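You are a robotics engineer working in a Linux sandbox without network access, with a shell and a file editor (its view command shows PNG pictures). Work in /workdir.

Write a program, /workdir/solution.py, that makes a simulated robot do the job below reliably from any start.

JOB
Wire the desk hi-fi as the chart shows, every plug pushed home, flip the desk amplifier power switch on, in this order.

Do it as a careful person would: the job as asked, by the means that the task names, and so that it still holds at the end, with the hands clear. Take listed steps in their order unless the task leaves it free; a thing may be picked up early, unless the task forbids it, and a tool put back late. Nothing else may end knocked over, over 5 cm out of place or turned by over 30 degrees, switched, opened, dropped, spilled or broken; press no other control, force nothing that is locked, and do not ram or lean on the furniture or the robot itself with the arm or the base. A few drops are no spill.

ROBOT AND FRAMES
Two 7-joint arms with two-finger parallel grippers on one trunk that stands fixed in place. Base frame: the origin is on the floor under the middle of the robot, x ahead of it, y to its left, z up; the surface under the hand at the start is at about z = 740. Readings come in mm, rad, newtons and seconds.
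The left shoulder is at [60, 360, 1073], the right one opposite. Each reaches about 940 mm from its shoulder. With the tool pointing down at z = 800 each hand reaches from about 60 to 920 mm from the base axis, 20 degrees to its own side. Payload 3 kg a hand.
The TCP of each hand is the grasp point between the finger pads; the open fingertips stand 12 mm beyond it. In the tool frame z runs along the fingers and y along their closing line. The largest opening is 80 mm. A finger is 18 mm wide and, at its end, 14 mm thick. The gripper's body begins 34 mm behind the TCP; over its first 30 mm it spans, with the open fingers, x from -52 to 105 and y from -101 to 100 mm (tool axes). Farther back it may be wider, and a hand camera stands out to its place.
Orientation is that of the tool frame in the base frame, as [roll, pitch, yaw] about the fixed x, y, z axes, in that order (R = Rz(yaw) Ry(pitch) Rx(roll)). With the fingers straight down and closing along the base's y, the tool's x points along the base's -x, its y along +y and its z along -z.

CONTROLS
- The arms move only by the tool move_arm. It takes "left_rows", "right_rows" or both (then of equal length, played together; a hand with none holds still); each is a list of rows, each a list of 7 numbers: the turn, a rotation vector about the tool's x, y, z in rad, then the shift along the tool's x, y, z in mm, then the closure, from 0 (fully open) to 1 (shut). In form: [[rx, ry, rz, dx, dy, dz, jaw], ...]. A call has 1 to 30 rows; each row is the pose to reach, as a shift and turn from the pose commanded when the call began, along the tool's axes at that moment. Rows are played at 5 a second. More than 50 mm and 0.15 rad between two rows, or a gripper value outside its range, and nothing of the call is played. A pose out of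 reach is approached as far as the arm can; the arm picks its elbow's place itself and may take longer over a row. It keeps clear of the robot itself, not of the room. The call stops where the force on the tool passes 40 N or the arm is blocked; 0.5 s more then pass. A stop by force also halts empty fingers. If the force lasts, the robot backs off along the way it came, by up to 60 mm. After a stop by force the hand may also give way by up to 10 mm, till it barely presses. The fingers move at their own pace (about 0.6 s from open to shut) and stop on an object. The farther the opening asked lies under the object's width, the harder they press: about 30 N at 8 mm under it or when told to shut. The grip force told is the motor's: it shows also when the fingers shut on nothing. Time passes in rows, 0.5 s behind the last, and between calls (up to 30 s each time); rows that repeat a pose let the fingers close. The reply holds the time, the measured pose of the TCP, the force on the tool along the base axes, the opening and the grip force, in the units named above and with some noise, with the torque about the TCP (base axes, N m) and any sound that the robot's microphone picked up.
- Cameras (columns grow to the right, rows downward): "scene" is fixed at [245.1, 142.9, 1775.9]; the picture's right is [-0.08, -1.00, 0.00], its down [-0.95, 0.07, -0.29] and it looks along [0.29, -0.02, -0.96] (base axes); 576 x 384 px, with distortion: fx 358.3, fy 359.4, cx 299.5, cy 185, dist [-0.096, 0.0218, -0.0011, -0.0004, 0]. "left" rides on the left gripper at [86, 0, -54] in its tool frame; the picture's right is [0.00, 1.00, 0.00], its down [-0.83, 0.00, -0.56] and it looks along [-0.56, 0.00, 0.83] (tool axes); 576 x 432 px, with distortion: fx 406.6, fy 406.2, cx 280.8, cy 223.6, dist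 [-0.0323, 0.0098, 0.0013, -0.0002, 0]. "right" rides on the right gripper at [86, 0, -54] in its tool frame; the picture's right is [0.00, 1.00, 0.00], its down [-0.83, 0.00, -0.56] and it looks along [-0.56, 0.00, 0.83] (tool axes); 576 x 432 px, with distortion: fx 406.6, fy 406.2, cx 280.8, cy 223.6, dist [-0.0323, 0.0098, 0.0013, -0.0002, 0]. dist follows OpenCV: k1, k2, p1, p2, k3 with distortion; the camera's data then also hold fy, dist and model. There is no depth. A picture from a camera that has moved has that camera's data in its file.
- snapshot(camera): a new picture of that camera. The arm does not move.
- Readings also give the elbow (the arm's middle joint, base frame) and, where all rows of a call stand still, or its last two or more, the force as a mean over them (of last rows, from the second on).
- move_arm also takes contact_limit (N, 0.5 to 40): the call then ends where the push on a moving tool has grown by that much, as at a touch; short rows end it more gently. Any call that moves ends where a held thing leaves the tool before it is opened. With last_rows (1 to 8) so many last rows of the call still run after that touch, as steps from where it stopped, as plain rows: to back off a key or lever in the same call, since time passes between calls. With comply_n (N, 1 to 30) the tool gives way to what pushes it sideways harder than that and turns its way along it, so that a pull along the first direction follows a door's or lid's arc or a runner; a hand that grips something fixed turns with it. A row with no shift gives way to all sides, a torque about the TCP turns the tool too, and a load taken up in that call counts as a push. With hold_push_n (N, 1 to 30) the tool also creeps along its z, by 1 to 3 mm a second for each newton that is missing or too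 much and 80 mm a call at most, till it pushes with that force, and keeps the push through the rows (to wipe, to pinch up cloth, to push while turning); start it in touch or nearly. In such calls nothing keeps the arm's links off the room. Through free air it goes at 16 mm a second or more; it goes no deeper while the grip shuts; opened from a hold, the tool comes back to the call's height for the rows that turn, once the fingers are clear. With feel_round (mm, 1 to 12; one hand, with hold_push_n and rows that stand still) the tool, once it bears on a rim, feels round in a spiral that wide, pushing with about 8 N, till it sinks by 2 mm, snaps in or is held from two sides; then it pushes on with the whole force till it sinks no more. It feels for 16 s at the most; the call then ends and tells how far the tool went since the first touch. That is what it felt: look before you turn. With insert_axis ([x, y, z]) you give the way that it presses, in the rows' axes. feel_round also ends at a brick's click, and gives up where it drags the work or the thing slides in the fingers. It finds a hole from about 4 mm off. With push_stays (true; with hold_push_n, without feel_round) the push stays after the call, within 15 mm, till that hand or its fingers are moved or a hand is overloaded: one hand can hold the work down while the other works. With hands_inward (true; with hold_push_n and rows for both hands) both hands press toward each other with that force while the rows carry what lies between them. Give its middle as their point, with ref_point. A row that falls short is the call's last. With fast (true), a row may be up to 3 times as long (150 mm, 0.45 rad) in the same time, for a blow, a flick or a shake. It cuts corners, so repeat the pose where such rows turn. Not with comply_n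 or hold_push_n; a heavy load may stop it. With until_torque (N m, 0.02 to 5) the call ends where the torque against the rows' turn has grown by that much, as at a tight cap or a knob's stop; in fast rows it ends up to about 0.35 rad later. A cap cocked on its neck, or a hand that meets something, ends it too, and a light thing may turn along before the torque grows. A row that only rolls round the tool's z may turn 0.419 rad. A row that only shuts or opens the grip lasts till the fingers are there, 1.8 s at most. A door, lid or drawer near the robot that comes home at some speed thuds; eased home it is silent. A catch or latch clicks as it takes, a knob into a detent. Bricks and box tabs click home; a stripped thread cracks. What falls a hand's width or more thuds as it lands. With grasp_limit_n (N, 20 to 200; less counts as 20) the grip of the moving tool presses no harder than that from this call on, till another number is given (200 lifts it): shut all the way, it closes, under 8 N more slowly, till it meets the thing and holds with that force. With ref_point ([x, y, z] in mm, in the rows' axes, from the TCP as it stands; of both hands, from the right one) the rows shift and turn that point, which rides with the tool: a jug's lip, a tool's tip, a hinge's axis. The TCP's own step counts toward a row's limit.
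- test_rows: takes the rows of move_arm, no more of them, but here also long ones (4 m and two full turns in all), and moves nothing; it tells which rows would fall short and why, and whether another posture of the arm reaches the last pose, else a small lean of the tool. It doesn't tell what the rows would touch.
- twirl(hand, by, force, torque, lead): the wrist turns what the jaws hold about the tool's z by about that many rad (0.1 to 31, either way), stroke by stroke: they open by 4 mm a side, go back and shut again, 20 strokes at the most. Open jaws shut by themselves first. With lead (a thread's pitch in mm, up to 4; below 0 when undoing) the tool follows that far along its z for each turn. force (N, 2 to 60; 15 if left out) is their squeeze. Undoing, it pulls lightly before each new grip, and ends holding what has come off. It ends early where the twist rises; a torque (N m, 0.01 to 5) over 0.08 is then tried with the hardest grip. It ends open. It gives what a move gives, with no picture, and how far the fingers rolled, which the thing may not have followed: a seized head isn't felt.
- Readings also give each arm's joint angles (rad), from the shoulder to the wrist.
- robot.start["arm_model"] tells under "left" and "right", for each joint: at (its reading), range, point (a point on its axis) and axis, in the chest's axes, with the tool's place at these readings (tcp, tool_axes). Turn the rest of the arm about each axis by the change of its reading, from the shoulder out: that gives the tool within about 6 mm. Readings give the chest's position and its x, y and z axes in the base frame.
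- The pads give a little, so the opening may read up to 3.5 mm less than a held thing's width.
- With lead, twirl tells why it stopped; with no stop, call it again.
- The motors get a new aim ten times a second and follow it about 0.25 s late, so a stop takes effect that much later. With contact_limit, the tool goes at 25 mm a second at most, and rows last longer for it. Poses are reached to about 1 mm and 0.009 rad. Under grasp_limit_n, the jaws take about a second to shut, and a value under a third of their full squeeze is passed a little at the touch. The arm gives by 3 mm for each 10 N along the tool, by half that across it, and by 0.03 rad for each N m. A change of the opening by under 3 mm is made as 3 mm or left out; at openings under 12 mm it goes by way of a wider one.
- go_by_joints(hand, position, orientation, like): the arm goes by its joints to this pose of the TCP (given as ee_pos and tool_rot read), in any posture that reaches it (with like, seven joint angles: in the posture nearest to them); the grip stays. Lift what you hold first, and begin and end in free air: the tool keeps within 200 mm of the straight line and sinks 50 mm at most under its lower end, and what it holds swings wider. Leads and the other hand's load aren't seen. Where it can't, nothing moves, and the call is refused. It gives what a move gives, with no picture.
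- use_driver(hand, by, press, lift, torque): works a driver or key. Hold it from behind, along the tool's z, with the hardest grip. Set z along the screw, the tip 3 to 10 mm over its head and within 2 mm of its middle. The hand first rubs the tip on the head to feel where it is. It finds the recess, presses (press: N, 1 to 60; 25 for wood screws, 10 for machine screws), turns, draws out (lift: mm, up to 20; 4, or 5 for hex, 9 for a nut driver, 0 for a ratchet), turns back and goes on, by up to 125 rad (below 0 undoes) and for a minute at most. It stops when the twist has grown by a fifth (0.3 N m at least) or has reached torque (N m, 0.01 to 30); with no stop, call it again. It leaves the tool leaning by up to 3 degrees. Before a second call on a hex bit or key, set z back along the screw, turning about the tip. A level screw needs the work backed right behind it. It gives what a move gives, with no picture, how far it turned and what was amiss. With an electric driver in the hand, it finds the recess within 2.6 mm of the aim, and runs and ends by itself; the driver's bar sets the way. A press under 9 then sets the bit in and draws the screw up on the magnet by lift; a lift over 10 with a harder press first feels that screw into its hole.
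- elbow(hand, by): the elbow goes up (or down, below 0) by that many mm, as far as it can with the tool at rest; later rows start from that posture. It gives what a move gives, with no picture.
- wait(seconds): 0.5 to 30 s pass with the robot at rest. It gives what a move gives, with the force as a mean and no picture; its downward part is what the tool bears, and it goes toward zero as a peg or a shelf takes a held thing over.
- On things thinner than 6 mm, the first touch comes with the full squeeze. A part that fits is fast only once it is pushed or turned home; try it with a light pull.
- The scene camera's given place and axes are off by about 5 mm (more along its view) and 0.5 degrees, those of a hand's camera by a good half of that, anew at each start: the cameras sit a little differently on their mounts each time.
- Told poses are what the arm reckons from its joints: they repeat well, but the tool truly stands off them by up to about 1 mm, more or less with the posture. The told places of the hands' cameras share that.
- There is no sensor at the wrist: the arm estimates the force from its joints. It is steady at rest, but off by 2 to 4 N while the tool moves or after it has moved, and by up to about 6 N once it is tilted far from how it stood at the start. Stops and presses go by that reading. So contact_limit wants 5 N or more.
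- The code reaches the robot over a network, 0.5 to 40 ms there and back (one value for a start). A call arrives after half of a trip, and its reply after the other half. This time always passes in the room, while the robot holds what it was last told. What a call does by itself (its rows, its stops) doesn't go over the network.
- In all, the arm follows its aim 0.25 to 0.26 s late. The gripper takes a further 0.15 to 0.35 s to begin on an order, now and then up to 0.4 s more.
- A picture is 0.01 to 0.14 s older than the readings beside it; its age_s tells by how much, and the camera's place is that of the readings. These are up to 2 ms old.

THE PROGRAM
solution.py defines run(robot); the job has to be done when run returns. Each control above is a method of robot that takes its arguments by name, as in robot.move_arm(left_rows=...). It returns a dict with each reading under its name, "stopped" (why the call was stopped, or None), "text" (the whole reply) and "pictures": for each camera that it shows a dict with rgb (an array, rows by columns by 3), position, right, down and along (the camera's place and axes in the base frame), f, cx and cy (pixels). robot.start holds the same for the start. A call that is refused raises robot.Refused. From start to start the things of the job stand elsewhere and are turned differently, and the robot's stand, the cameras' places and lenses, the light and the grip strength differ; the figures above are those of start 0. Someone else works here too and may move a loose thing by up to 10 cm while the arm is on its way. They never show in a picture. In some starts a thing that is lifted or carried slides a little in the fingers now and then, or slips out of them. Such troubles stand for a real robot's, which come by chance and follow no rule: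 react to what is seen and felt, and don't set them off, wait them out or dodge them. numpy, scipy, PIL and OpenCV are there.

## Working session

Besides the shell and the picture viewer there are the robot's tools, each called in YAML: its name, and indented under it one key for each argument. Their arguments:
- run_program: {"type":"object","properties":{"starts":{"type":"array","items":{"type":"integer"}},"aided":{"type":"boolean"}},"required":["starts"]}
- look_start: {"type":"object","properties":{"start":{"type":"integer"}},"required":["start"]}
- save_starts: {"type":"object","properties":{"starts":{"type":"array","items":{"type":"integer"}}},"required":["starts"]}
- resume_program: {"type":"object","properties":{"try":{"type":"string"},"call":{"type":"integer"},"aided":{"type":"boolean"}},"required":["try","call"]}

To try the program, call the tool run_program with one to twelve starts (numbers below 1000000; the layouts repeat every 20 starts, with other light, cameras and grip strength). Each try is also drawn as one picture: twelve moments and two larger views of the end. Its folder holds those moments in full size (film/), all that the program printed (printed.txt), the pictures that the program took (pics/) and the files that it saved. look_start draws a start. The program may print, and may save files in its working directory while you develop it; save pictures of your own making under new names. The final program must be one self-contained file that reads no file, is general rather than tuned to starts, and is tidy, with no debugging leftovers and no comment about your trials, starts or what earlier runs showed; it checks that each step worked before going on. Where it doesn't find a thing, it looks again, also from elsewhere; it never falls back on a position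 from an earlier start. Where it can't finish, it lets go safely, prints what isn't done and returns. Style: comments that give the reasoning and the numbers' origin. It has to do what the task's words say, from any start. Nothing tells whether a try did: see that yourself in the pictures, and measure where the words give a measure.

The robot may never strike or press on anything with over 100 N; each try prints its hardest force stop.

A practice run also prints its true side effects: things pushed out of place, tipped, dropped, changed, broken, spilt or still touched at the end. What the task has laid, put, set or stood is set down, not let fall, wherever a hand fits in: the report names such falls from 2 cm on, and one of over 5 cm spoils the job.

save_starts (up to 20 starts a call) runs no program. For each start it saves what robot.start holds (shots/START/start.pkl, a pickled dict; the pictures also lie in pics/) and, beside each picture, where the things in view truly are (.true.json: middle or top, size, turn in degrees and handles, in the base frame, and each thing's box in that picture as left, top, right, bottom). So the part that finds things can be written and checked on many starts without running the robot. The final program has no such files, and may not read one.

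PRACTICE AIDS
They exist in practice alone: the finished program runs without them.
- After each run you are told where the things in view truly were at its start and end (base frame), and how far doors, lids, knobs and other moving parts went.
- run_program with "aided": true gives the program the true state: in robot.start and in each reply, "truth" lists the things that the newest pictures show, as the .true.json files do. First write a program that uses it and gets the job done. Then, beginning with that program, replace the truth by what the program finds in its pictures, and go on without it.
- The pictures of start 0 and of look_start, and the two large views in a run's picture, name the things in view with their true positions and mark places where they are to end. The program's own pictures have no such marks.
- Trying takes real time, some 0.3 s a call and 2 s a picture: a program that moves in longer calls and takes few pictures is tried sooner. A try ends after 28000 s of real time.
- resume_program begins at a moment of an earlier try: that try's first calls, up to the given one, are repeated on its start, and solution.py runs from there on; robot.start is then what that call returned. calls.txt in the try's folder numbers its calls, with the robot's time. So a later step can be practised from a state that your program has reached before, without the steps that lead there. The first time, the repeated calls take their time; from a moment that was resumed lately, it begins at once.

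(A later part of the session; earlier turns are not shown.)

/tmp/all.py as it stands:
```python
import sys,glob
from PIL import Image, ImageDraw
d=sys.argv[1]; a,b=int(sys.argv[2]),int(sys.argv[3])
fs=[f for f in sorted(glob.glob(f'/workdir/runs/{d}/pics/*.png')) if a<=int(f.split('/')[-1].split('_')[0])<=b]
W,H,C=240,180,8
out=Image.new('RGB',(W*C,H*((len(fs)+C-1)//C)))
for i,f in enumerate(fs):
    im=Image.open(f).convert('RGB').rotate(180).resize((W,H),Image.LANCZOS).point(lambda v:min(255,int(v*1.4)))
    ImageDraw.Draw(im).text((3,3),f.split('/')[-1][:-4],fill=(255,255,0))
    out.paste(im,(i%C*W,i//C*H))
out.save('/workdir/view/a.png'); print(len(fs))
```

run_program:
  starts: [212,213,214,215,216,217,218,219,220,221,222,223]
  aided: false

```text
start 212: the program ran to its end; ended at 655 s after 417 calls; force stops 0; side effects: none; picture: runs/037_start212/film.png
truly, at the start (base frame, mm): orange digital lead middle [559.0, 260.0, 743.0]; orange phono plug middle [643.0, 306.0, 747.0], turned -93.0 degrees; orange phono plug middle [638.0, 206.0, 747.0], turned -93.0 degrees; white signal lead middle [509.0, 110.0, 743.0]; white phono plug middle [596.0, 145.0, 747.0], turned -97.0 degrees; white phono plug middle [586.0, 56.0, 747.0], turned -97.0 degrees; red signal lead middle [613.0, -5.0, 743.0]; red phono plug middle [706.0, 14.0, 747.0], turned -107.0 degrees; red phono plug middle [679.0, -72.0, 747.0], turned -107.0 degrees; blue speaker lead middle [444.0, 118.0, 692.0]; blue banana plug middle [624.0, 368.0, 747.0], turned -91.0 degrees; blue banana plug middle [525.0, -191.0, 747.0], turned -107.0 degrees; green speaker lead middle [580.0, -253.0, 743.0]; green banana plug middle [690.0, -217.0, 747.0], turned -103.0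 degrees; green banana plug middle [663.0, -334.0, 747.0], turned -103.0 degrees; desk amplifier power switch middle [773.0, -225.0, 820.0], turned to -0.0 degrees (shut 0.0, open 36.0)
truly, at the end (base frame, mm): orange digital lead middle [653.0, 165.0, 766.0]; orange phono plug middle [734.0, 210.0, 776.0], turned -90.0 degrees; orange phono plug middle [734.0, 122.0, 776.0], turned -90.0 degrees; white signal lead middle [653.0, 19.0, 764.0]; white phono plug middle [733.0, 76.0, 776.0], turned -90.0 degrees; white phono plug middle [733.0, -34.0, 776.0], turned -91.0 degrees; red signal lead middle [656.0, -24.0, 758.0]; red phono plug middle [734.0, 34.0, 776.0], turned -90.0 degrees; red phono plug middle [733.0, -77.0, 775.0], turned -91.0 degrees; blue speaker lead middle [569.0, 118.0, 750.0]; blue banana plug middle [734.0, 402.0, 776.0], turned -86.0 degrees; blue banana plug middle [738.0, -145.0, 776.0], turned -90.0 degrees; green speaker lead middle [634.0, -276.0, 763.0]; green banana plug middle [738.0, -220.0, 776.0], turned -89.0 degrees; green banana plug middle [725.0, -346.0, 776.0], turned -97.0 degrees; desk amplifier power switch middle [779.0, -225.0, 820.0], turned to 36.0 degrees (shut 0.0, open 36.0)
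truly, parts that move: desk amplifier power switch turns from 0 (shut) to 36 (open) degrees: -0 at the start, -0 to 36 on the way, 36 at the end
Wired and switched on.

start 213: the program ran to its end; ended at 678 s after 425 calls; force stops 0; side effects: none; picture: runs/037_start213/film.png
truly, at the start (base frame, mm): orange digital lead middle [562.0, 190.0, 743.0]; orange phono plug middle [635.0, 252.0, 747.0], turned -81.0 degrees; orange phono plug middle [650.0, 153.0, 747.0], turned -81.0 degrees; white signal lead middle [655.0, 56.0, 743.0]; white phono plug middle [744.0, 86.0, 747.0], turned -100.0 degrees; white phono plug middle [729.0, -3.0, 747.0], turned -99.0 degrees; red signal lead middle [599.0, -13.0, 745.0]; red phono plug middle [682.0, 32.0, 747.0], turned -90.0 degrees; red phono plug middle [681.0, -58.0, 747.0], turned -91.0 degrees; blue speaker lead middle [527.0, 101.0, 736.0]; blue banana plug middle [623.0, 404.0, 747.0], turned -80.0 degrees; blue banana plug middle [720.0, -153.0, 747.0], turned -80.0 degrees; green speaker lead middle [631.0, -261.0, 743.0]; green banana plug middle [738.0, -218.0, 747.0], turned -99.0 degrees; green banana plug middle [718.0, -337.0, 747.0], turned -99.0 degrees; desk amplifier power switch middle [823.0, -183.0, 820.0], turned to -0.0 degrees (shut 0.0, open 36.0)
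truly, at the end (base frame, mm): orange digital lead middle [702.0, 217.0, 763.0]; orange phono plug middle [784.0, 260.0, 776.0], turned -90.0 degrees; orange phono plug middle [783.0, 172.0, 775.0], turned -89.0 degrees; white signal lead middle [705.0, 67.0, 758.0]; white phono plug middle [783.0, 126.0, 775.0], turned -90.0 degrees; white phono plug middle [781.0, 6.0, 776.0], turned -89.0 degrees; red signal lead middle [703.0, 24.0, 767.0]; red phono plug middle [784.0, 84.0, 776.0], turned -90.0 degrees; red phono plug middle [782.0, -36.0, 776.0], turned -90.0 degrees; blue speaker lead middle [624.0, 170.0, 750.0]; blue banana plug middle [788.0, 446.0, 776.0], turned -92.0 degrees; blue banana plug middle [786.0, -103.0, 776.0], turned -90.0 degrees; green speaker lead middle [690.0, -243.0, 763.0]; green banana plug middle [788.0, -179.0, 776.0], turned -89.0 degrees; green banana plug middle [787.0, -310.0, 776.0], turned -93.0 degrees; desk amplifier power switch middle [830.0, -183.0, 820.0], turned to 36.0 degrees (shut 0.0, open 36.0)
truly, parts that move: desk amplifier power switch turns from 0 (shut) to 36 (open) degrees: -0 at the start, -0 to 36 on the way, 36 at the end
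Wired and switched on.

start 214: the program ran to its end; ended at 700 s after 441 calls; force stops 0; side effects: none; picture: runs/037_start214/film.png
truly, at the start (base frame, mm): orange digital lead middle [553.0, 367.0, 743.0]; orange phono plug middle [639.0, 408.0, 747.0], turned -96.0 degrees; orange phono plug middle [629.0, 309.0, 747.0], turned -96.0 degrees; white signal lead middle [576.0, 192.0, 743.0]; white phono plug middle [664.0, 225.0, 747.0], turned -98.0 degrees; white phono plug middle [652.0, 136.0, 747.0], turned -98.0 degrees; red signal lead middle [531.0, 10.0, 743.0]; red phono plug middle [613.0, 56.0, 747.0], turned -90.0 degrees; red phono plug middle [614.0, -34.0, 747.0], turned -90.0 degrees; blue speaker lead middle [461.0, 183.0, 696.0]; blue banana plug middle [579.0, 473.0, 747.0], turned -79.0 degrees; blue banana plug middle [611.0, -89.0, 747.0], turned -96.0 degrees; green speaker lead middle [545.0, -245.0, 743.0]; green banana plug middle [616.0, -154.0, 747.0], turned -69.0 degrees; green banana plug middle [659.0, -266.0, 747.0], turned -69.0 degrees; desk amplifier power switch middle [751.0, -130.0, 820.0], turned to -0.0 degrees (shut 0.0, open 36.0)
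truly, at the end (base frame, mm): orange digital lead middle [652.0, 264.0, 768.0]; orange phono plug middle [733.0, 309.0, 777.0], turned -90.0 degrees; orange phono plug middle [733.0, 220.0, 776.0], turned -89.0 degrees; white signal lead middle [649.0, 121.0, 764.0]; white phono plug middle [733.0, 174.0, 776.0], turned -89.0 degrees; white phono plug middle [725.0, 62.0, 775.0], turned -95.0 degrees; red signal lead middle [650.0, 78.0, 758.0]; red phono plug middle [734.0, 133.0, 776.0], turned -90.0 degrees; red phono plug middle [722.0, 20.0, 775.0], turned -94.0 degrees; blue speaker lead middle [546.0, 223.0, 749.0]; blue banana plug middle [711.0, 496.0, 776.0], turned -89.0 degrees; blue banana plug middle [719.0, -48.0, 776.0], turned -94.0 degrees; green speaker lead middle [622.0, -191.0, 763.0]; green banana plug middle [717.0, -123.0, 776.0], turned -94.0 degrees; green banana plug middle [718.0, -272.0, 776.0], turned -98.0 degrees
truly, parts that move: desk amplifier power switch turns from 0 (shut) to 36 (open) degrees: -0 at the start, -0 to 36 on the way, 36 at the end
Setback: the fingers met something above the blue plug
Wired and switched on.

start 215: the program ran to its end; ended at 787 s after 528 calls; force stops 0; side effects: none; picture: runs/037_start215/film.png
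truly, at the start (base frame, mm): orange digital lead middle [390.0, 198.0, 743.0]; orange phono plug middle [432.0, 284.0, 747.0], turned -58.0 degrees; orange phono plug middle [485.0, 199.0, 747.0], turned -58.0 degrees; white signal lead middle [478.0, 99.0, 743.0]; white phono plug middle [566.0, 131.0, 747.0], turned -98.0 degrees; white phono plug middle [553.0, 42.0, 747.0], turned -98.0 degrees; red signal lead middle [485.0, -32.0, 743.0]; red phono plug middle [575.0, -4.0, 747.0], turned -101.0 degrees; red phono plug middle [557.0, -92.0, 747.0], turned -101.0 degrees; blue speaker lead middle [336.0, 163.0, 687.0]; blue banana plug middle [483.0, 435.0, 747.0], turned -87.0 degrees; blue banana plug middle [446.0, -128.0, 747.0], turned -100.0 degrees; green speaker lead middle [459.0, -284.0, 743.0]; green banana plug middle [522.0, -188.0, 747.0], turned -65.0 degrees; green banana plug middle [573.0, -296.0, 747.0], turned -65.0 degrees; desk amplifier power switch middle [652.0, -128.0, 820.0], turned to -0.0 degrees (shut 0.0, open 36.0)
truly, at the end (base frame, mm): orange digital lead middle [553.0, 265.0, 762.0]; orange phono plug middle [633.0, 310.0, 776.0], turned -91.0 degrees; orange phono plug middle [634.0, 215.0, 775.0], turned -88.0 degrees; white signal lead middle [543.0, 121.0, 763.0]; white phono plug middle [634.0, 170.0, 775.0], turned -90.0 degrees; white phono plug middle [612.0, 62.0, 775.0], turned -91.0 degrees; red signal lead middle [542.0, 80.0, 766.0]; red phono plug middle [634.0, 128.0, 776.0], turned -91.0 degrees; red phono plug middle [612.0, 20.0, 776.0], turned -91.0 degrees; blue speaker lead middle [461.0, 225.0, 750.0]; blue banana plug middle [638.0, 496.0, 776.0], turned -92.0 degrees; blue banana plug middle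 [617.0, -48.0, 776.0], turned -90.0 degrees; green speaker lead middle [526.0, -180.0, 762.0]; green banana plug middle [617.0, -123.0, 776.0], turned -90.0 degrees; green banana plug middle [630.0, -242.0, 776.0], turned -100.0 degrees; desk amplifier power switch middle [659.0, -128.0, 820.0], turned to 36.0 degrees (shut 0.0, open 36.0)
truly, parts that move: desk amplifier power switch turns from 0 (shut) to 36 (open) degrees: -0 at the start, -0 to 36 on the way, 36 at the end
Wired and switched on.

start 216: the program ran to its end; ended at 698 s after 454 calls; force stops 0; side effects: none; picture: runs/037_start216/film.png
truly, at the start (base frame, mm): orange digital lead middle [436.0, 424.0, 743.0]; orange phono plug middle [519.0, 472.0, 747.0], turned -92.0 degrees; orange phono plug middle [516.0, 372.0, 747.0], turned -92.0 degrees; white signal lead middle [445.0, 230.0, 744.0]; white phono plug middle [499.0, 307.0, 747.0], turned -65.0 degrees; white phono plug middle [538.0, 227.0, 747.0], turned -62.0 degrees; red signal lead middle [485.0, 160.0, 745.0]; red phono plug middle [578.0, 177.0, 747.0], turned -108.0 degrees; red phono plug middle [549.0, 92.0, 747.0], turned -108.0 degrees; blue speaker lead middle [403.0, 286.0, 743.0]; blue banana plug middle [569.0, 557.0, 747.0], turned -94.0 degrees; blue banana plug middle [528.0, -7.0, 747.0], turned -94.0 degrees; green speaker lead middle [442.0, -162.0, 743.0]; green banana plug middle [552.0, -127.0, 747.0], turned -104.0 degrees; green banana plug middle [524.0, -244.0, 747.0], turned -104.0 degrees; desk amplifier power switch middle [671.0, -74.0, 820.0], turned to -0.0 degrees (shut 0.0, open 36.0)
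truly, at the end (base frame, mm): orange digital lead middle [547.0, 309.0, 766.0]; orange phono plug middle [624.0, 355.0, 776.0], turned -89.0 degrees; orange phono plug middle [633.0, 271.0, 776.0], turned -89.0 degrees; white signal lead middle [552.0, 170.0, 758.0]; white phono plug middle [634.0, 226.0, 776.0], turned -90.0 degrees; white phono plug middle [627.0, 115.0, 775.0], turned -89.0 degrees; red signal lead middle [551.0, 131.0, 763.0]; red phono plug middle [634.0, 184.0, 776.0], turned -90.0 degrees; red phono plug middle [628.0, 73.0, 776.0], turned -88.0 degrees; blue speaker lead middle [463.0, 274.0, 750.0]; blue banana plug middle [625.0, 537.0, 776.0], turned -76.0 degrees; blue banana plug middle [636.0, 5.0, 776.0], turned -89.0 degrees; green speaker lead middle [537.0, -143.0, 763.0]; green banana plug middle [636.0, -70.0, 776.0], turned -89.0 degrees; green banana plug middle [628.0, -215.0, 776.0], turned -87.0 degrees; desk amplifier power switch middle [679.0, -74.0, 820.0], turned to 36.0 degrees (shut 0.0, open 36.0)
truly, parts that move: desk amplifier power switch turns from 0 (shut) to 36 (open) degrees: -0 at the start, -0 to 36 on the way, 36 at the end
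Wired and switched on.

start 217: the program ran to its end; ended at 743 s after 482 calls; force stops 0; side effects: none; picture: runs/037_start217/film.png
truly, at the start (base frame, mm): orange digital lead middle [454.0, 252.0, 743.0]; orange phono plug middle [522.0, 319.0, 747.0], turned -77.0 degrees; orange phono plug middle [545.0, 222.0, 747.0], turned -77.0 degrees; white signal lead middle [512.0, 105.0, 743.0]; white phono plug middle [579.0, 171.0, 747.0], turned -73.0 degrees; white phono plug middle [604.0, 85.0, 747.0], turned -73.0 degrees; red signal lead middle [486.0, 4.0, 743.0]; red phono plug middle [574.0, 37.0, 747.0], turned -98.0 degrees; red phono plug middle [562.0, -52.0, 747.0], turned -98.0 degrees; blue speaker lead middle [398.0, 94.0, 709.0]; blue banana plug middle [470.0, 404.0, 747.0], turned -75.0 degrees; blue banana plug middle [602.0, -148.0, 747.0], turned -82.0 degrees; green speaker lead middle [493.0, -282.0, 743.0]; green banana plug middle [602.0, -243.0, 747.0], turned -101.0 degrees; green banana plug middle [578.0, -361.0, 747.0], turned -101.0 degrees; desk amplifier power switch middle [723.0, -175.0, 820.0], turned to -0.0 degrees (shut 0.0, open 36.0)
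truly, at the end (base frame, mm): orange digital lead middle [592.0, 206.0, 764.0]; orange phono plug middle [660.0, 257.0, 776.0], turned -87.0 degrees; orange phono plug middle [684.0, 174.0, 776.0], turned -88.0 degrees; white signal lead middle [605.0, 73.0, 757.0]; white phono plug middle [684.0, 129.0, 775.0], turned -89.0 degrees; white phono plug middle [682.0, 15.0, 776.0], turned -91.0 degrees; red signal lead middle [604.0, 31.0, 763.0]; red phono plug middle [684.0, 87.0, 775.0], turned -90.0 degrees; red phono plug middle [683.0, -27.0, 775.0], turned -90.0 degrees; blue speaker lead middle [518.0, 168.0, 750.0]; blue banana plug middle [672.0, 453.0, 776.0], turned -91.0 degrees; blue banana plug middle [688.0, -95.0, 776.0], turned -91.0 degrees; green speaker lead middle [578.0, -229.0, 763.0]; green banana plug middle [687.0, -170.0, 776.0], turned -90.0 degrees; green banana plug middle [661.0, -302.0, 776.0], turned -93.0 degrees; right desk speaker middle [748.0, -305.0, 835.0], turned -91.0 degrees
truly, parts that move: desk amplifier power switch turns from 0 (shut) to 36 (open) degrees: -0 at the start, -0 to 36 on the way, 36 at the end
Setback: the fingers met something above the blue plug
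Wired and switched on.

start 218: the program ran to its end; ended at 699 s after 442 calls; force stops 0; side effects: none; picture: runs/037_start218/film.png
truly, at the start (base frame, mm): orange digital lead middle [604.0, 248.0, 743.0]; orange phono plug middle [686.0, 297.0, 747.0], turned -91.0 degrees; orange phono plug middle [685.0, 197.0, 747.0], turned -91.0 degrees; white signal lead middle [537.0, 203.0, 744.0]; white phono plug middle [622.0, 241.0, 747.0], turned -94.0 degrees; white phono plug middle [617.0, 152.0, 747.0], turned -95.0 degrees; red signal lead middle [539.0, 64.0, 743.0]; red phono plug middle [629.0, 90.0, 747.0], turned -102.0 degrees; red phono plug middle [610.0, 2.0, 747.0], turned -102.0 degrees; blue speaker lead middle [440.0, 222.0, 670.0]; blue banana plug middle [590.0, 471.0, 747.0], turned -92.0 degrees; blue banana plug middle [487.0, -126.0, 747.0], turned -146.0 degrees; green speaker lead middle [534.0, -233.0, 743.0]; green banana plug middle [628.0, -166.0, 747.0], turned -86.0 degrees; green banana plug middle [636.0, -286.0, 747.0], turned -86.0 degrees; desk amplifier power switch middle [753.0, -132.0, 820.0], turned to -0.0 degrees (shut 0.0, open 36.0)
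truly, at the end (base frame, mm): orange digital lead middle [651.0, 272.0, 767.0]; orange phono plug middle [733.0, 310.0, 776.0], turned -91.0 degrees; orange phono plug middle [732.0, 229.0, 776.0], turned -93.0 degrees; white signal lead middle [649.0, 128.0, 765.0]; white phono plug middle [731.0, 183.0, 776.0], turned -92.0 degrees; white phono plug middle [726.0, 61.0, 775.0], turned -94.0 degrees; red signal lead middle [647.0, 83.0, 763.0]; red phono plug middle [729.0, 141.0, 776.0], turned -92.0 degrees; red phono plug middle [723.0, 19.0, 775.0], turned -94.0 degrees; blue speaker lead middle [563.0, 221.0, 750.0]; blue banana plug middle [737.0, 495.0, 776.0], turned -90.0 degrees; blue banana plug middle [723.0, -49.0, 776.0], turned -95.0 degrees; green speaker lead middle [632.0, -192.0, 763.0]; green banana plug middle [719.0, -124.0, 776.0], turned -95.0 degrees; green banana plug middle [737.0, -260.0, 776.0], turned -91.0 degrees
truly, parts that move: desk amplifier power switch turns from 0 (shut) to 36 (open) degrees: -0 at the start, -0 to 36 on the way, 36 at the end
Wired and switched on.

start 219: the program ran to its end; ended at 767 s after 498 calls; force stops 0; side effects: none; picture: runs/037_start219/film.png
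truly, at the start (base frame, mm): orange digital lead middle [509.0, 202.0, 743.0]; orange phono plug middle [576.0, 270.0, 747.0], turned -76.0 degrees; orange phono plug middle [600.0, 173.0, 747.0], turned -76.0 degrees; white signal lead middle [516.0, 78.0, 744.0]; white phono plug middle [601.0, 119.0, 747.0], turned -93.0 degrees; white phono plug middle [596.0, 28.0, 747.0], turned -93.0 degrees; red signal lead middle [589.0, 18.0, 743.0]; red phono plug middle [679.0, 45.0, 747.0], turned -102.0 degrees; red phono plug middle [660.0, -43.0, 747.0], turned -102.0 degrees; blue speaker lead middle [441.0, 102.0, 689.0]; blue banana plug middle [607.0, 363.0, 747.0], turned -89.0 degrees; blue banana plug middle [533.0, -197.0, 747.0], turned -102.0 degrees; green speaker lead middle [516.0, -266.0, 743.0]; green banana plug middle [637.0, -262.0, 747.0], turned -124.0 degrees; green banana plug middle [570.0, -362.0, 747.0], turned -124.0 degrees; desk amplifier power switch middle [773.0, -225.0, 820.0], turned to -0.0 degrees (shut 0.0, open 36.0)
truly, at the end (base frame, mm): orange digital lead middle [652.0, 167.0, 763.0]; orange phono plug middle [733.0, 210.0, 776.0], turned -90.0 degrees; orange phono plug middle [734.0, 123.0, 776.0], turned -89.0 degrees; white signal lead middle [654.0, 21.0, 764.0]; white phono plug middle [734.0, 78.0, 776.0], turned -90.0 degrees; white phono plug middle [733.0, -35.0, 776.0], turned -91.0 degrees; red signal lead middle [656.0, -21.0, 758.0]; red phono plug middle [734.0, 36.0, 776.0], turned -91.0 degrees; red phono plug middle [733.0, -77.0, 776.0], turned -90.0 degrees; blue speaker lead middle [573.0, 131.0, 750.0]; blue banana plug middle [737.0, 395.0, 776.0], turned -90.0 degrees; blue banana plug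 middle [738.0, -145.0, 776.0], turned -90.0 degrees; green speaker lead middle [642.0, -298.0, 763.0]; green banana plug middle [737.0, -220.0, 776.0], turned -89.0 degrees; green banana plug middle [738.0, -356.0, 776.0], turned -90.0 degrees; desk amplifier power switch middle [779.0, -225.0, 820.0], turned to 36.0 degrees (shut 0.0, open 36.0)
truly, parts that move: desk amplifier power switch turns from 0 (shut) to 36 (open) degrees: -0 at the start, -0 to 36 on the way, 36 at the end
Wired and switched on.

start 220: the program ran to its end; ended at 1005 s after 602 calls; force stops 0; side effects: none; picture: runs/037_start220/film.png
truly, at the start (base frame, mm): orange digital lead middle [509.0, 333.0, 743.0]; orange phono plug middle [568.0, 409.0, 747.0], turned -69.0 degrees; orange phono plug middle [603.0, 315.0, 747.0], turned -69.0 degrees; white signal lead middle [495.0, 145.0, 743.0]; white phono plug middle [535.0, 230.0, 747.0], turned -53.0 degrees; white phono plug middle [589.0, 158.0, 747.0], turned -53.0 degrees; red signal lead middle [493.0, -67.0, 743.0]; red phono plug middle [536.0, 17.0, 747.0], turned -55.0 degrees; red phono plug middle [587.0, -57.0, 747.0], turned -55.0 degrees; blue speaker lead middle [328.0, 194.0, 684.0]; blue banana plug middle [471.0, 465.0, 747.0], turned -89.0 degrees; blue banana plug middle [436.0, -99.0, 747.0], turned -98.0 degrees; green speaker lead middle [435.0, -172.0, 743.0]; green banana plug middle [544.0, -120.0, 747.0], turned -100.0 degrees; green banana plug middle [523.0, -239.0, 747.0], turned -100.0 degrees; desk amplifier power switch middle [673.0, -125.0, 820.0], turned to -0.0 degrees (shut 0.0, open 36.0)
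truly, at the end (base frame, mm): orange digital lead middle [558.0, 255.0, 782.0]; orange phono plug middle [633.0, 310.0, 776.0], turned -90.0 degrees; orange phono plug middle [634.0, 223.0, 775.0], turned -89.0 degrees; white signal lead middle [553.0, 112.0, 764.0]; white phono plug middle [633.0, 176.0, 775.0], turned -88.0 degrees; white phono plug middle [633.0, 65.0, 776.0], turned -91.0 degrees; red signal lead middle [552.0, 78.0, 766.0]; red phono plug middle [633.0, 135.0, 775.0], turned -90.0 degrees; red phono plug middle [632.0, 23.0, 775.0], turned -91.0 degrees; blue speaker lead middle [472.0, 218.0, 750.0]; blue banana plug middle [638.0, 496.0, 776.0], turned -91.0 degrees; blue banana plug middle [637.0, -45.0, 776.0], turned -90.0 degrees; green speaker lead middle [539.0, -200.0, 763.0]; green banana plug middle [638.0, -120.0, 776.0], turned -90.0 degrees; green banana plug middle [632.0, -267.0, 776.0], turned -91.0 degrees; desk amplifier power switch middle [679.0, -125.0, 820.0], turned to 36.0 degrees (shut 0.0, open 36.0)
truly, parts that move: desk amplifier power switch turns from 0 (shut) to 36 (open) degrees: -0 at the start, -0 to 36 on the way, 36 at the end
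Setback: the lead has caught on something
Setback: the lead has caught on something
Setback: no plug can be got at
Setback: no plug can be got at
Setback: no plug can be got at
Setback: no plug can be got at
Wired and switched on.

start 221: the program ran to its end; ended at 682 s after 440 calls; force stops 0; side effects: none; picture: runs/037_start221/film.png
truly, at the start (base frame, mm): orange digital lead middle [432.0, 355.0, 743.0]; orange phono plug middle [486.0, 433.0, 747.0], turned -66.0 degrees; orange phono plug middle [527.0, 342.0, 747.0], turned -66.0 degrees; white signal lead middle [352.0, 282.0, 743.0]; white phono plug middle [445.0, 283.0, 747.0], turned -118.0 degrees; white phono plug middle [403.0, 204.0, 747.0], turned -118.0 degrees; red signal lead middle [433.0, 95.0, 743.0]; red phono plug middle [500.0, 161.0, 747.0], turned -74.0 degrees; red phono plug middle [525.0, 75.0, 747.0], turned -74.0 degrees; blue speaker lead middle [319.0, 279.0, 701.0]; blue banana plug middle [469.0, 551.0, 747.0], turned -84.0 degrees; blue banana plug middle [443.0, -12.0, 747.0], turned -101.0 degrees; green speaker lead middle [351.0, -170.0, 743.0]; green banana plug middle [436.0, -92.0, 747.0], turned -79.0 degrees; green banana plug middle [459.0, -210.0, 747.0], turned -79.0 degrees; desk amplifier power switch middle [603.0, -76.0, 820.0], turned to -0.0 degrees (shut 0.0, open 36.0)
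truly, at the end (base frame, mm): orange digital lead middle [502.0, 314.0, 766.0]; orange phono plug middle [583.0, 360.0, 776.0], turned -90.0 degrees; orange phono plug middle [584.0, 270.0, 776.0], turned -90.0 degrees; white signal lead middle [501.0, 175.0, 764.0]; white phono plug middle [583.0, 224.0, 775.0], turned -91.0 degrees; white phono plug middle [582.0, 117.0, 776.0], turned -95.0 degrees; red signal lead middle [500.0, 133.0, 762.0]; red phono plug middle [583.0, 182.0, 776.0], turned -90.0 degrees; red phono plug middle [578.0, 75.0, 775.0], turned -95.0 degrees; blue speaker lead middle [406.0, 276.0, 750.0]; blue banana plug middle [571.0, 553.0, 776.0], turned -88.0 degrees; blue banana plug middle [575.0, 7.0, 776.0], turned -94.0 degrees; green speaker lead middle [475.0, -140.0, 763.0]; green banana plug middle [567.0, -67.0, 776.0], turned -95.0 degrees; green banana plug middle [573.0, -214.0, 776.0], turned -88.0 degrees; desk amplifier power switch middle [609.0, -77.0, 820.0], turned to 36.0 degrees (shut 0.0, open 36.0)
truly, parts that move: desk amplifier power switch turns from 0 (shut) to 36 (open) degrees: -0 at the start, -0 to 36 on the way, 36 at the end
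Wired and switched on.

start 222: the program ran to its end; ended at 732 s after 479 calls; force stops 0; side effects: none; picture: runs/037_start222/film.png
truly, at the start (base frame, mm): orange digital lead middle [566.0, 378.0, 743.0]; orange phono plug middle [661.0, 391.0, 747.0], turned -114.0 degrees; orange phono plug middle [621.0, 300.0, 747.0], turned -114.0 degrees; white signal lead middle [532.0, 176.0, 743.0]; white phono plug middle [614.0, 221.0, 747.0], turned -90.0 degrees; white phono plug middle [614.0, 130.0, 747.0], turned -90.0 degrees; red signal lead middle [601.0, 33.0, 743.0]; red phono plug middle [688.0, 68.0, 747.0], turned -97.0 degrees; red phono plug middle [677.0, -22.0, 747.0], turned -97.0 degrees; blue speaker lead middle [477.0, 225.0, 736.0]; blue banana plug middle [674.0, 475.0, 747.0], turned -101.0 degrees; blue banana plug middle [568.0, -80.0, 747.0], turned -101.0 degrees; green speaker lead middle [555.0, -156.0, 743.0]; green banana plug middle [665.0, -110.0, 747.0], turned -101.0 degrees; green banana plug middle [641.0, -228.0, 747.0], turned -101.0 degrees; desk amplifier power switch middle [758.0, -128.0, 820.0], turned to -0.0 degrees (shut 0.0, open 36.0)
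truly, at the end (base frame, mm): orange digital lead middle [652.0, 265.0, 768.0]; orange phono plug middle [733.0, 312.0, 776.0], turned -89.0 degrees; orange phono plug middle [734.0, 222.0, 776.0], turned -89.0 degrees; white signal lead middle [647.0, 121.0, 764.0]; white phono plug middle [733.0, 176.0, 775.0], turned -90.0 degrees; white phono plug middle [721.0, 63.0, 776.0], turned -92.0 degrees; red signal lead middle [648.0, 82.0, 764.0]; red phono plug middle [733.0, 134.0, 776.0], turned -90.0 degrees; red phono plug middle [720.0, 21.0, 775.0], turned -92.0 degrees; blue speaker lead middle [552.0, 225.0, 750.0]; blue banana plug middle [719.0, 490.0, 776.0], turned -85.0 degrees; blue banana plug middle [724.0, -48.0, 776.0], turned -91.0 degrees; green speaker lead middle [620.0, -194.0, 763.0]; green banana plug middle [723.0, -122.0, 776.0], turned -91.0 degrees; green banana plug middle [709.0, -265.0, 776.0], turned -91.0 degrees
truly, parts that move: desk amplifier power switch turns from 0 (shut) to 36 (open) degrees: -0 at the start, -0 to 36 on the way, 36 at the end
Wired and switched on.

start 223: the program ran to its end; ended at 662 s after 422 calls; force stops 0; side effects: none; picture: runs/037_start223/film.png
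truly, at the start (base frame, mm): orange digital lead middle [500.0, 200.0, 743.0]; orange phono plug middle [585.0, 242.0, 747.0], turned -95.0 degrees; orange phono plug middle [576.0, 142.0, 747.0], turned -95.0 degrees; white signal lead middle [455.0, -66.0, 745.0]; white phono plug middle [524.0, -6.0, 747.0], turned -79.0 degrees; white phono plug middle [548.0, -92.0, 747.0], turned -79.0 degrees; red signal lead middle [440.0, -66.0, 743.0]; red phono plug middle [534.0, -55.0, 747.0], turned -110.0 degrees; red phono plug middle [499.0, -138.0, 747.0], turned -112.0 degrees; blue speaker lead middle [434.0, 85.0, 744.0]; blue banana plug middle [575.0, 373.0, 747.0], turned -88.0 degrees; blue banana plug middle [594.0, -191.0, 747.0], turned -89.0 degrees; green speaker lead middle [393.0, -333.0, 743.0]; green banana plug middle [485.0, -264.0, 747.0], turned -85.0 degrees; green banana plug middle [496.0, -383.0, 747.0], turned -85.0 degrees; desk amplifier power switch middle [666.0, -273.0, 820.0], turned to -0.0 degrees (shut 0.0, open 36.0)
truly, at the end (base frame, mm): orange digital lead middle [546.0, 111.0, 767.0]; orange phono plug middle [620.0, 160.0, 776.0], turned -89.0 degrees; orange phono plug middle [634.0, 72.0, 776.0], turned -89.0 degrees; white signal lead middle [553.0, -23.0, 764.0]; white phono plug middle [634.0, 26.0, 776.0], turned -90.0 degrees; white phono plug middle [632.0, -80.0, 775.0], turned -92.0 degrees; red signal lead middle [553.0, -68.0, 762.0]; red phono plug middle [634.0, -16.0, 776.0], turned -90.0 degrees; red phono plug middle [631.0, -122.0, 776.0], turned -92.0 degrees; blue speaker lead middle [473.0, 79.0, 750.0]; blue banana plug middle [626.0, 352.0, 776.0], turned -89.0 degrees; blue banana plug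 middle [633.0, -190.0, 776.0], turned -93.0 degrees; green speaker lead middle [529.0, -333.0, 763.0]; green banana plug middle [632.0, -265.0, 776.0], turned -92.0 degrees; green banana plug middle [617.0, -412.0, 776.0], turned -92.0 degrees; desk amplifier power switch middle [673.0, -271.0, 820.0], turned to 36.0 degrees (shut 0.0, open 36.0)
truly, parts that move: desk amplifier power switch turns from 0 (shut) to 36 (open) degrees: -0 at the start, -0 to 36 on the way, 36 at the end
Setback: the fingers met something above the green plug
Wired and switched on.
```

```bash
cd /workdir; ls runs/037_start220/pics/*.png | wc -l; ls runs/037_start220/pics/*.png | sed 's/.*\///; s/.png//' | tr '\n' ' '; python3 /tmp/all.py 037_start220 60 420
```

```text
107
000_left 000_right 000_scene 002_right 005_left 008_left 010_right 015_left 019_left 022_left 027_right 032_right 034_right 048_right 064_right 069_right 073_right 075_right 091_right 110_right 117_left 120_left 122_left 134_left 148_left 153_left 157_right 161_right 163_right 179_right 197_right 203_left 207_right 210_right 212_right 227_right 243_right 248_left 252_left 255_left 257_left 270_left 285_left 301_left 305_left 308_left 312_left 314_left 337_left 341_left 344_left 346_left 372_left 376_left 379_left 382_left 410_left 412_left 414_left 416_left 418_left 423_right 425_right 427_right 431_right 435_right 440_left 443_left 446_left 449_left 476_left 478_left 480_left 482_left 484_left 490_right 492_right 494_right 498_right 503_left 506_left 510_left 512_left 533_left 537_left 542_left 546_left 550_left 554_left 559_left 587_left 590_left 593_left 595_left 617_left 620_left 622_left 624_left 626_left 628_left 630_left 632_left 637_right 639_right 641_right 643_right 656_right 47
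```

View /workdir/runs/037_start220/film.png

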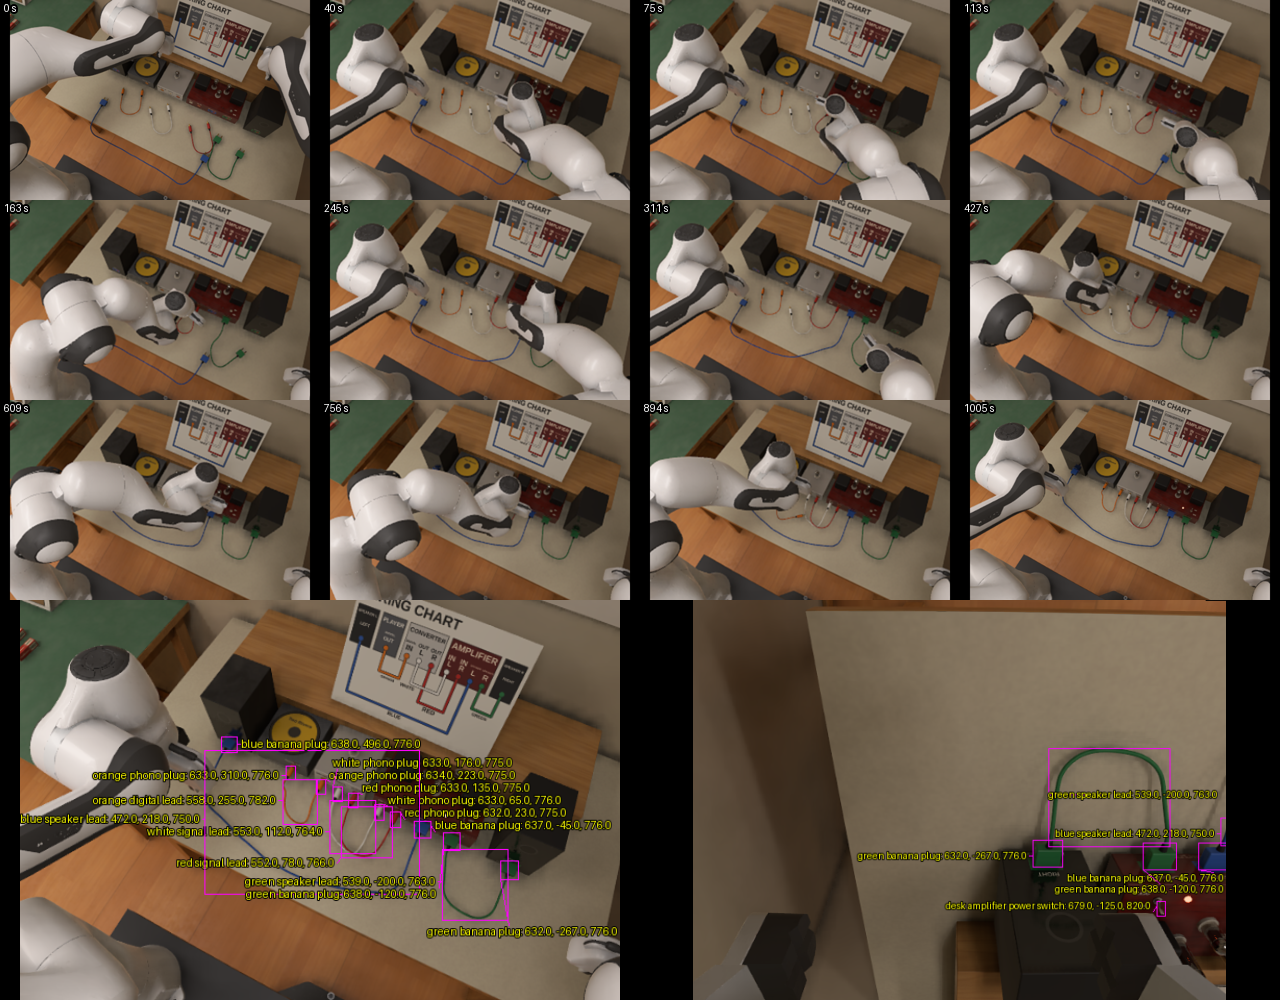

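View /workdir/view/a.png

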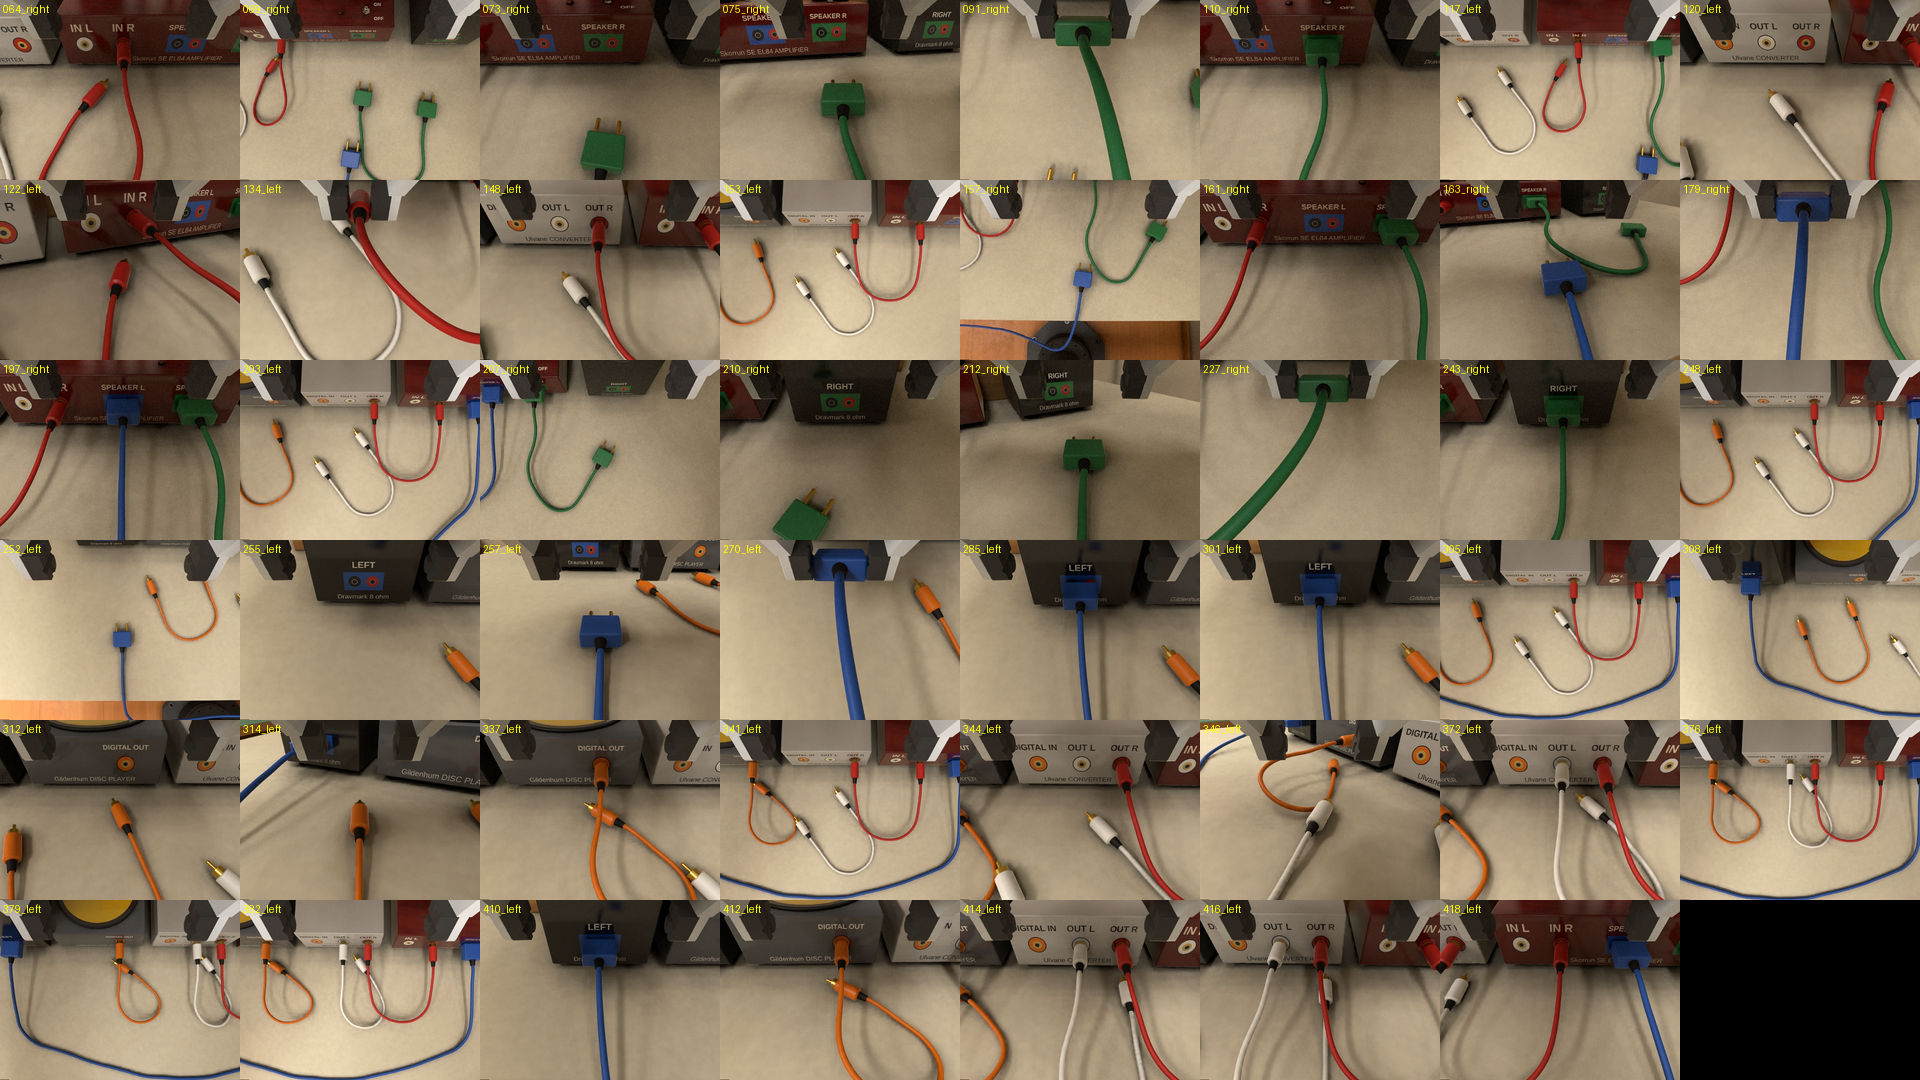

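```bash
cd /workdir; python3 /tmp/all.py 037_start220 436 660; sed -n 340,545p runs/037_start220/calls.txt | sed 's/ s move_arm/m/; s/ s snapshot/ SNAP/; s/ s test_rows/t/' | awk '{printf "%s;", $0}' | cut -c1-3500
```

```text
41
340 539.1t;341 542.2m;342 543.6m;343 545.3m;344 546.8m;345 548.3m;346 551.3m;347 554.3m;348 555.6m;349 556.9m;350 560.9m;351 562.6m;352 564.3m;353 565.8m;354 567.3m;355 568.8m;356 570.6m;357 572.1m;358 573.8m;359 575.5m;360 577.4m;361 578.8m;362 586.0m;363 590.1m;364 594.9m;365 594.9 SNAP;366 598.1m;367 598.1 SNAP;368 600.7m;369 600.7 SNAP;370 602.1m;371 602.1 SNAP;372 604.3m;373 604.4 SNAP;374 608.7m;375 614.8m;376 621.1m;377 621.1 SNAP;378 622.9m;379 623.0 SNAP;380 625.6m;381 625.6 SNAP;382 625.7t;383 630.0m;384 634.2m;385 634.2 SNAP;386 634.3t;387 635.3 s elbow;388 636.9m;389 636.9 SNAP;390 640.5m;391 640.5t;392 642.8m;393 642.8 SNAP;394 643.1t;395 645.1m;396 645.1 SNAP;397 645.4t;398 647.3m;399 647.3 SNAP;400 647.8t;401 649.7m;402 649.7 SNAP;403 650.5t;404 653.4m;405 654.8m;406 656.5m;407 657.8m;408 659.5m;409 662.8m;410 665.4m;411 666.7m;412 668.0m;413 671.7m;414 673.2m;415 674.9m;416 676.3m;417 677.6m;418 678.9m;419 680.2m;420 681.5m;421 682.9m;422 684.2m;423 685.5m;424 686.8m;425 694.1m;426 698.8m;427 703.5m;428 703.6 SNAP;429 706.8m;430 706.8 SNAP;431 709.2m;432 709.2 SNAP;433 710.6m;434 710.6 SNAP;435 712.8m;436 712.8 SNAP;437 717.2m;438 723.3m;439 724.7 s elbow;440 731.0m;441 731.0 SNAP;442 732.8m;443 732.8 SNAP;444 735.5m;445 735.5 SNAP;446 735.6t;447 739.8m;448 743.7m;449 743.8 SNAP;450 744.9 s elbow;451 748.4m;452 748.4t;453 750.7m;454 750.8 SNAP;455 751.1t;456 753.2m;457 753.2 SNAP;458 753.7t;459 756.2m;460 756.2 SNAP;461 757.8m;462 757.8 SNAP;463 759.6m;464 760.9m;465 762.6m;466 764.3m;467 766.0m;468 767.8m;469 769.4m;470 771.3m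;471 772.4m;472 775.2m;473 776.1m;474 777.0m;475 778.0m;476 778.9m;477 779.8m;478 780.7m;479 781.6m;480 784.0m;481 785.7m;482 787.5m;483 787.5 SNAP;484 787.6t;485 791.9m;486 795.6m;487 795.7 SNAP;488 806.7m;489 806.7t;490 809.1m;491 809.1 SNAP;492 819.9m;493 819.9t;494 822.2m;495 822.2 SNAP;496 833.1m;497 833.1t;498 835.4m;499 835.4 SNAP;500 846.4m;501 846.4t;502 848.7m;503 848.8 SNAP;504 849.0t;505 849.2t;506 851.9m;507 852.0 SNAP;508 853.3m;509 854.6m;510 856.4m;511 857.7m;512 859.0m;513 860.3m;514 861.6m;515 862.9m;516 864.8m;517 866.1m;518 867.6m;519 869.3m;520 871.0m;521 875.4m;522 875.6t;523 878.5m;524 879.4m;525 881.1m;526 882.5m;527 883.8m;528 885.1m;529 886.4m;530 889.0m;531 889.0t;532 894.4m;533 896.5m;534 896.5 SNAP;535 896.7t;536 897.8m;537 897.8 SNAP;538 898.3t;539 900.8m;540 900.8 SNAP;541 903.8m;542 903.8 SNAP;543 905.3m;544 906.7m;545 908.4m;
```

View /workdir/view/a.png

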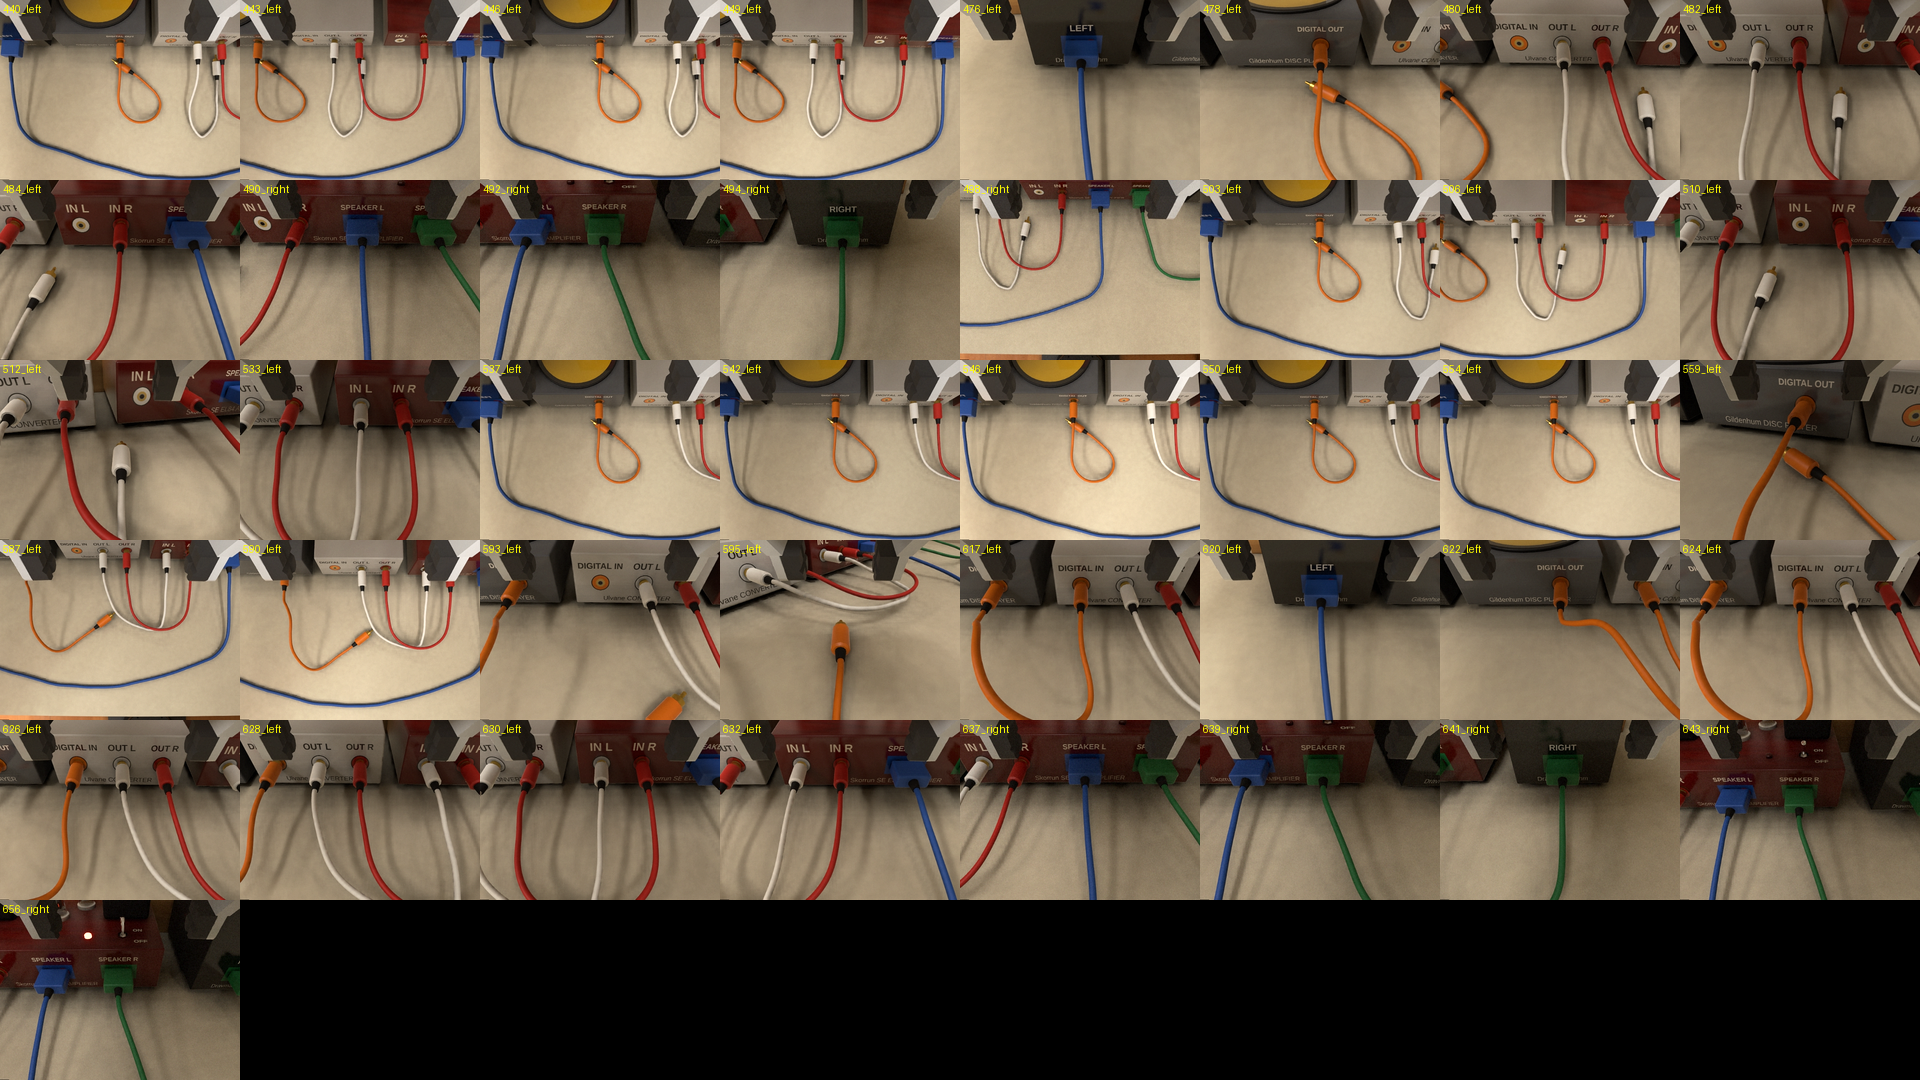

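View /workdir/runs/037_start216/film/../film.png

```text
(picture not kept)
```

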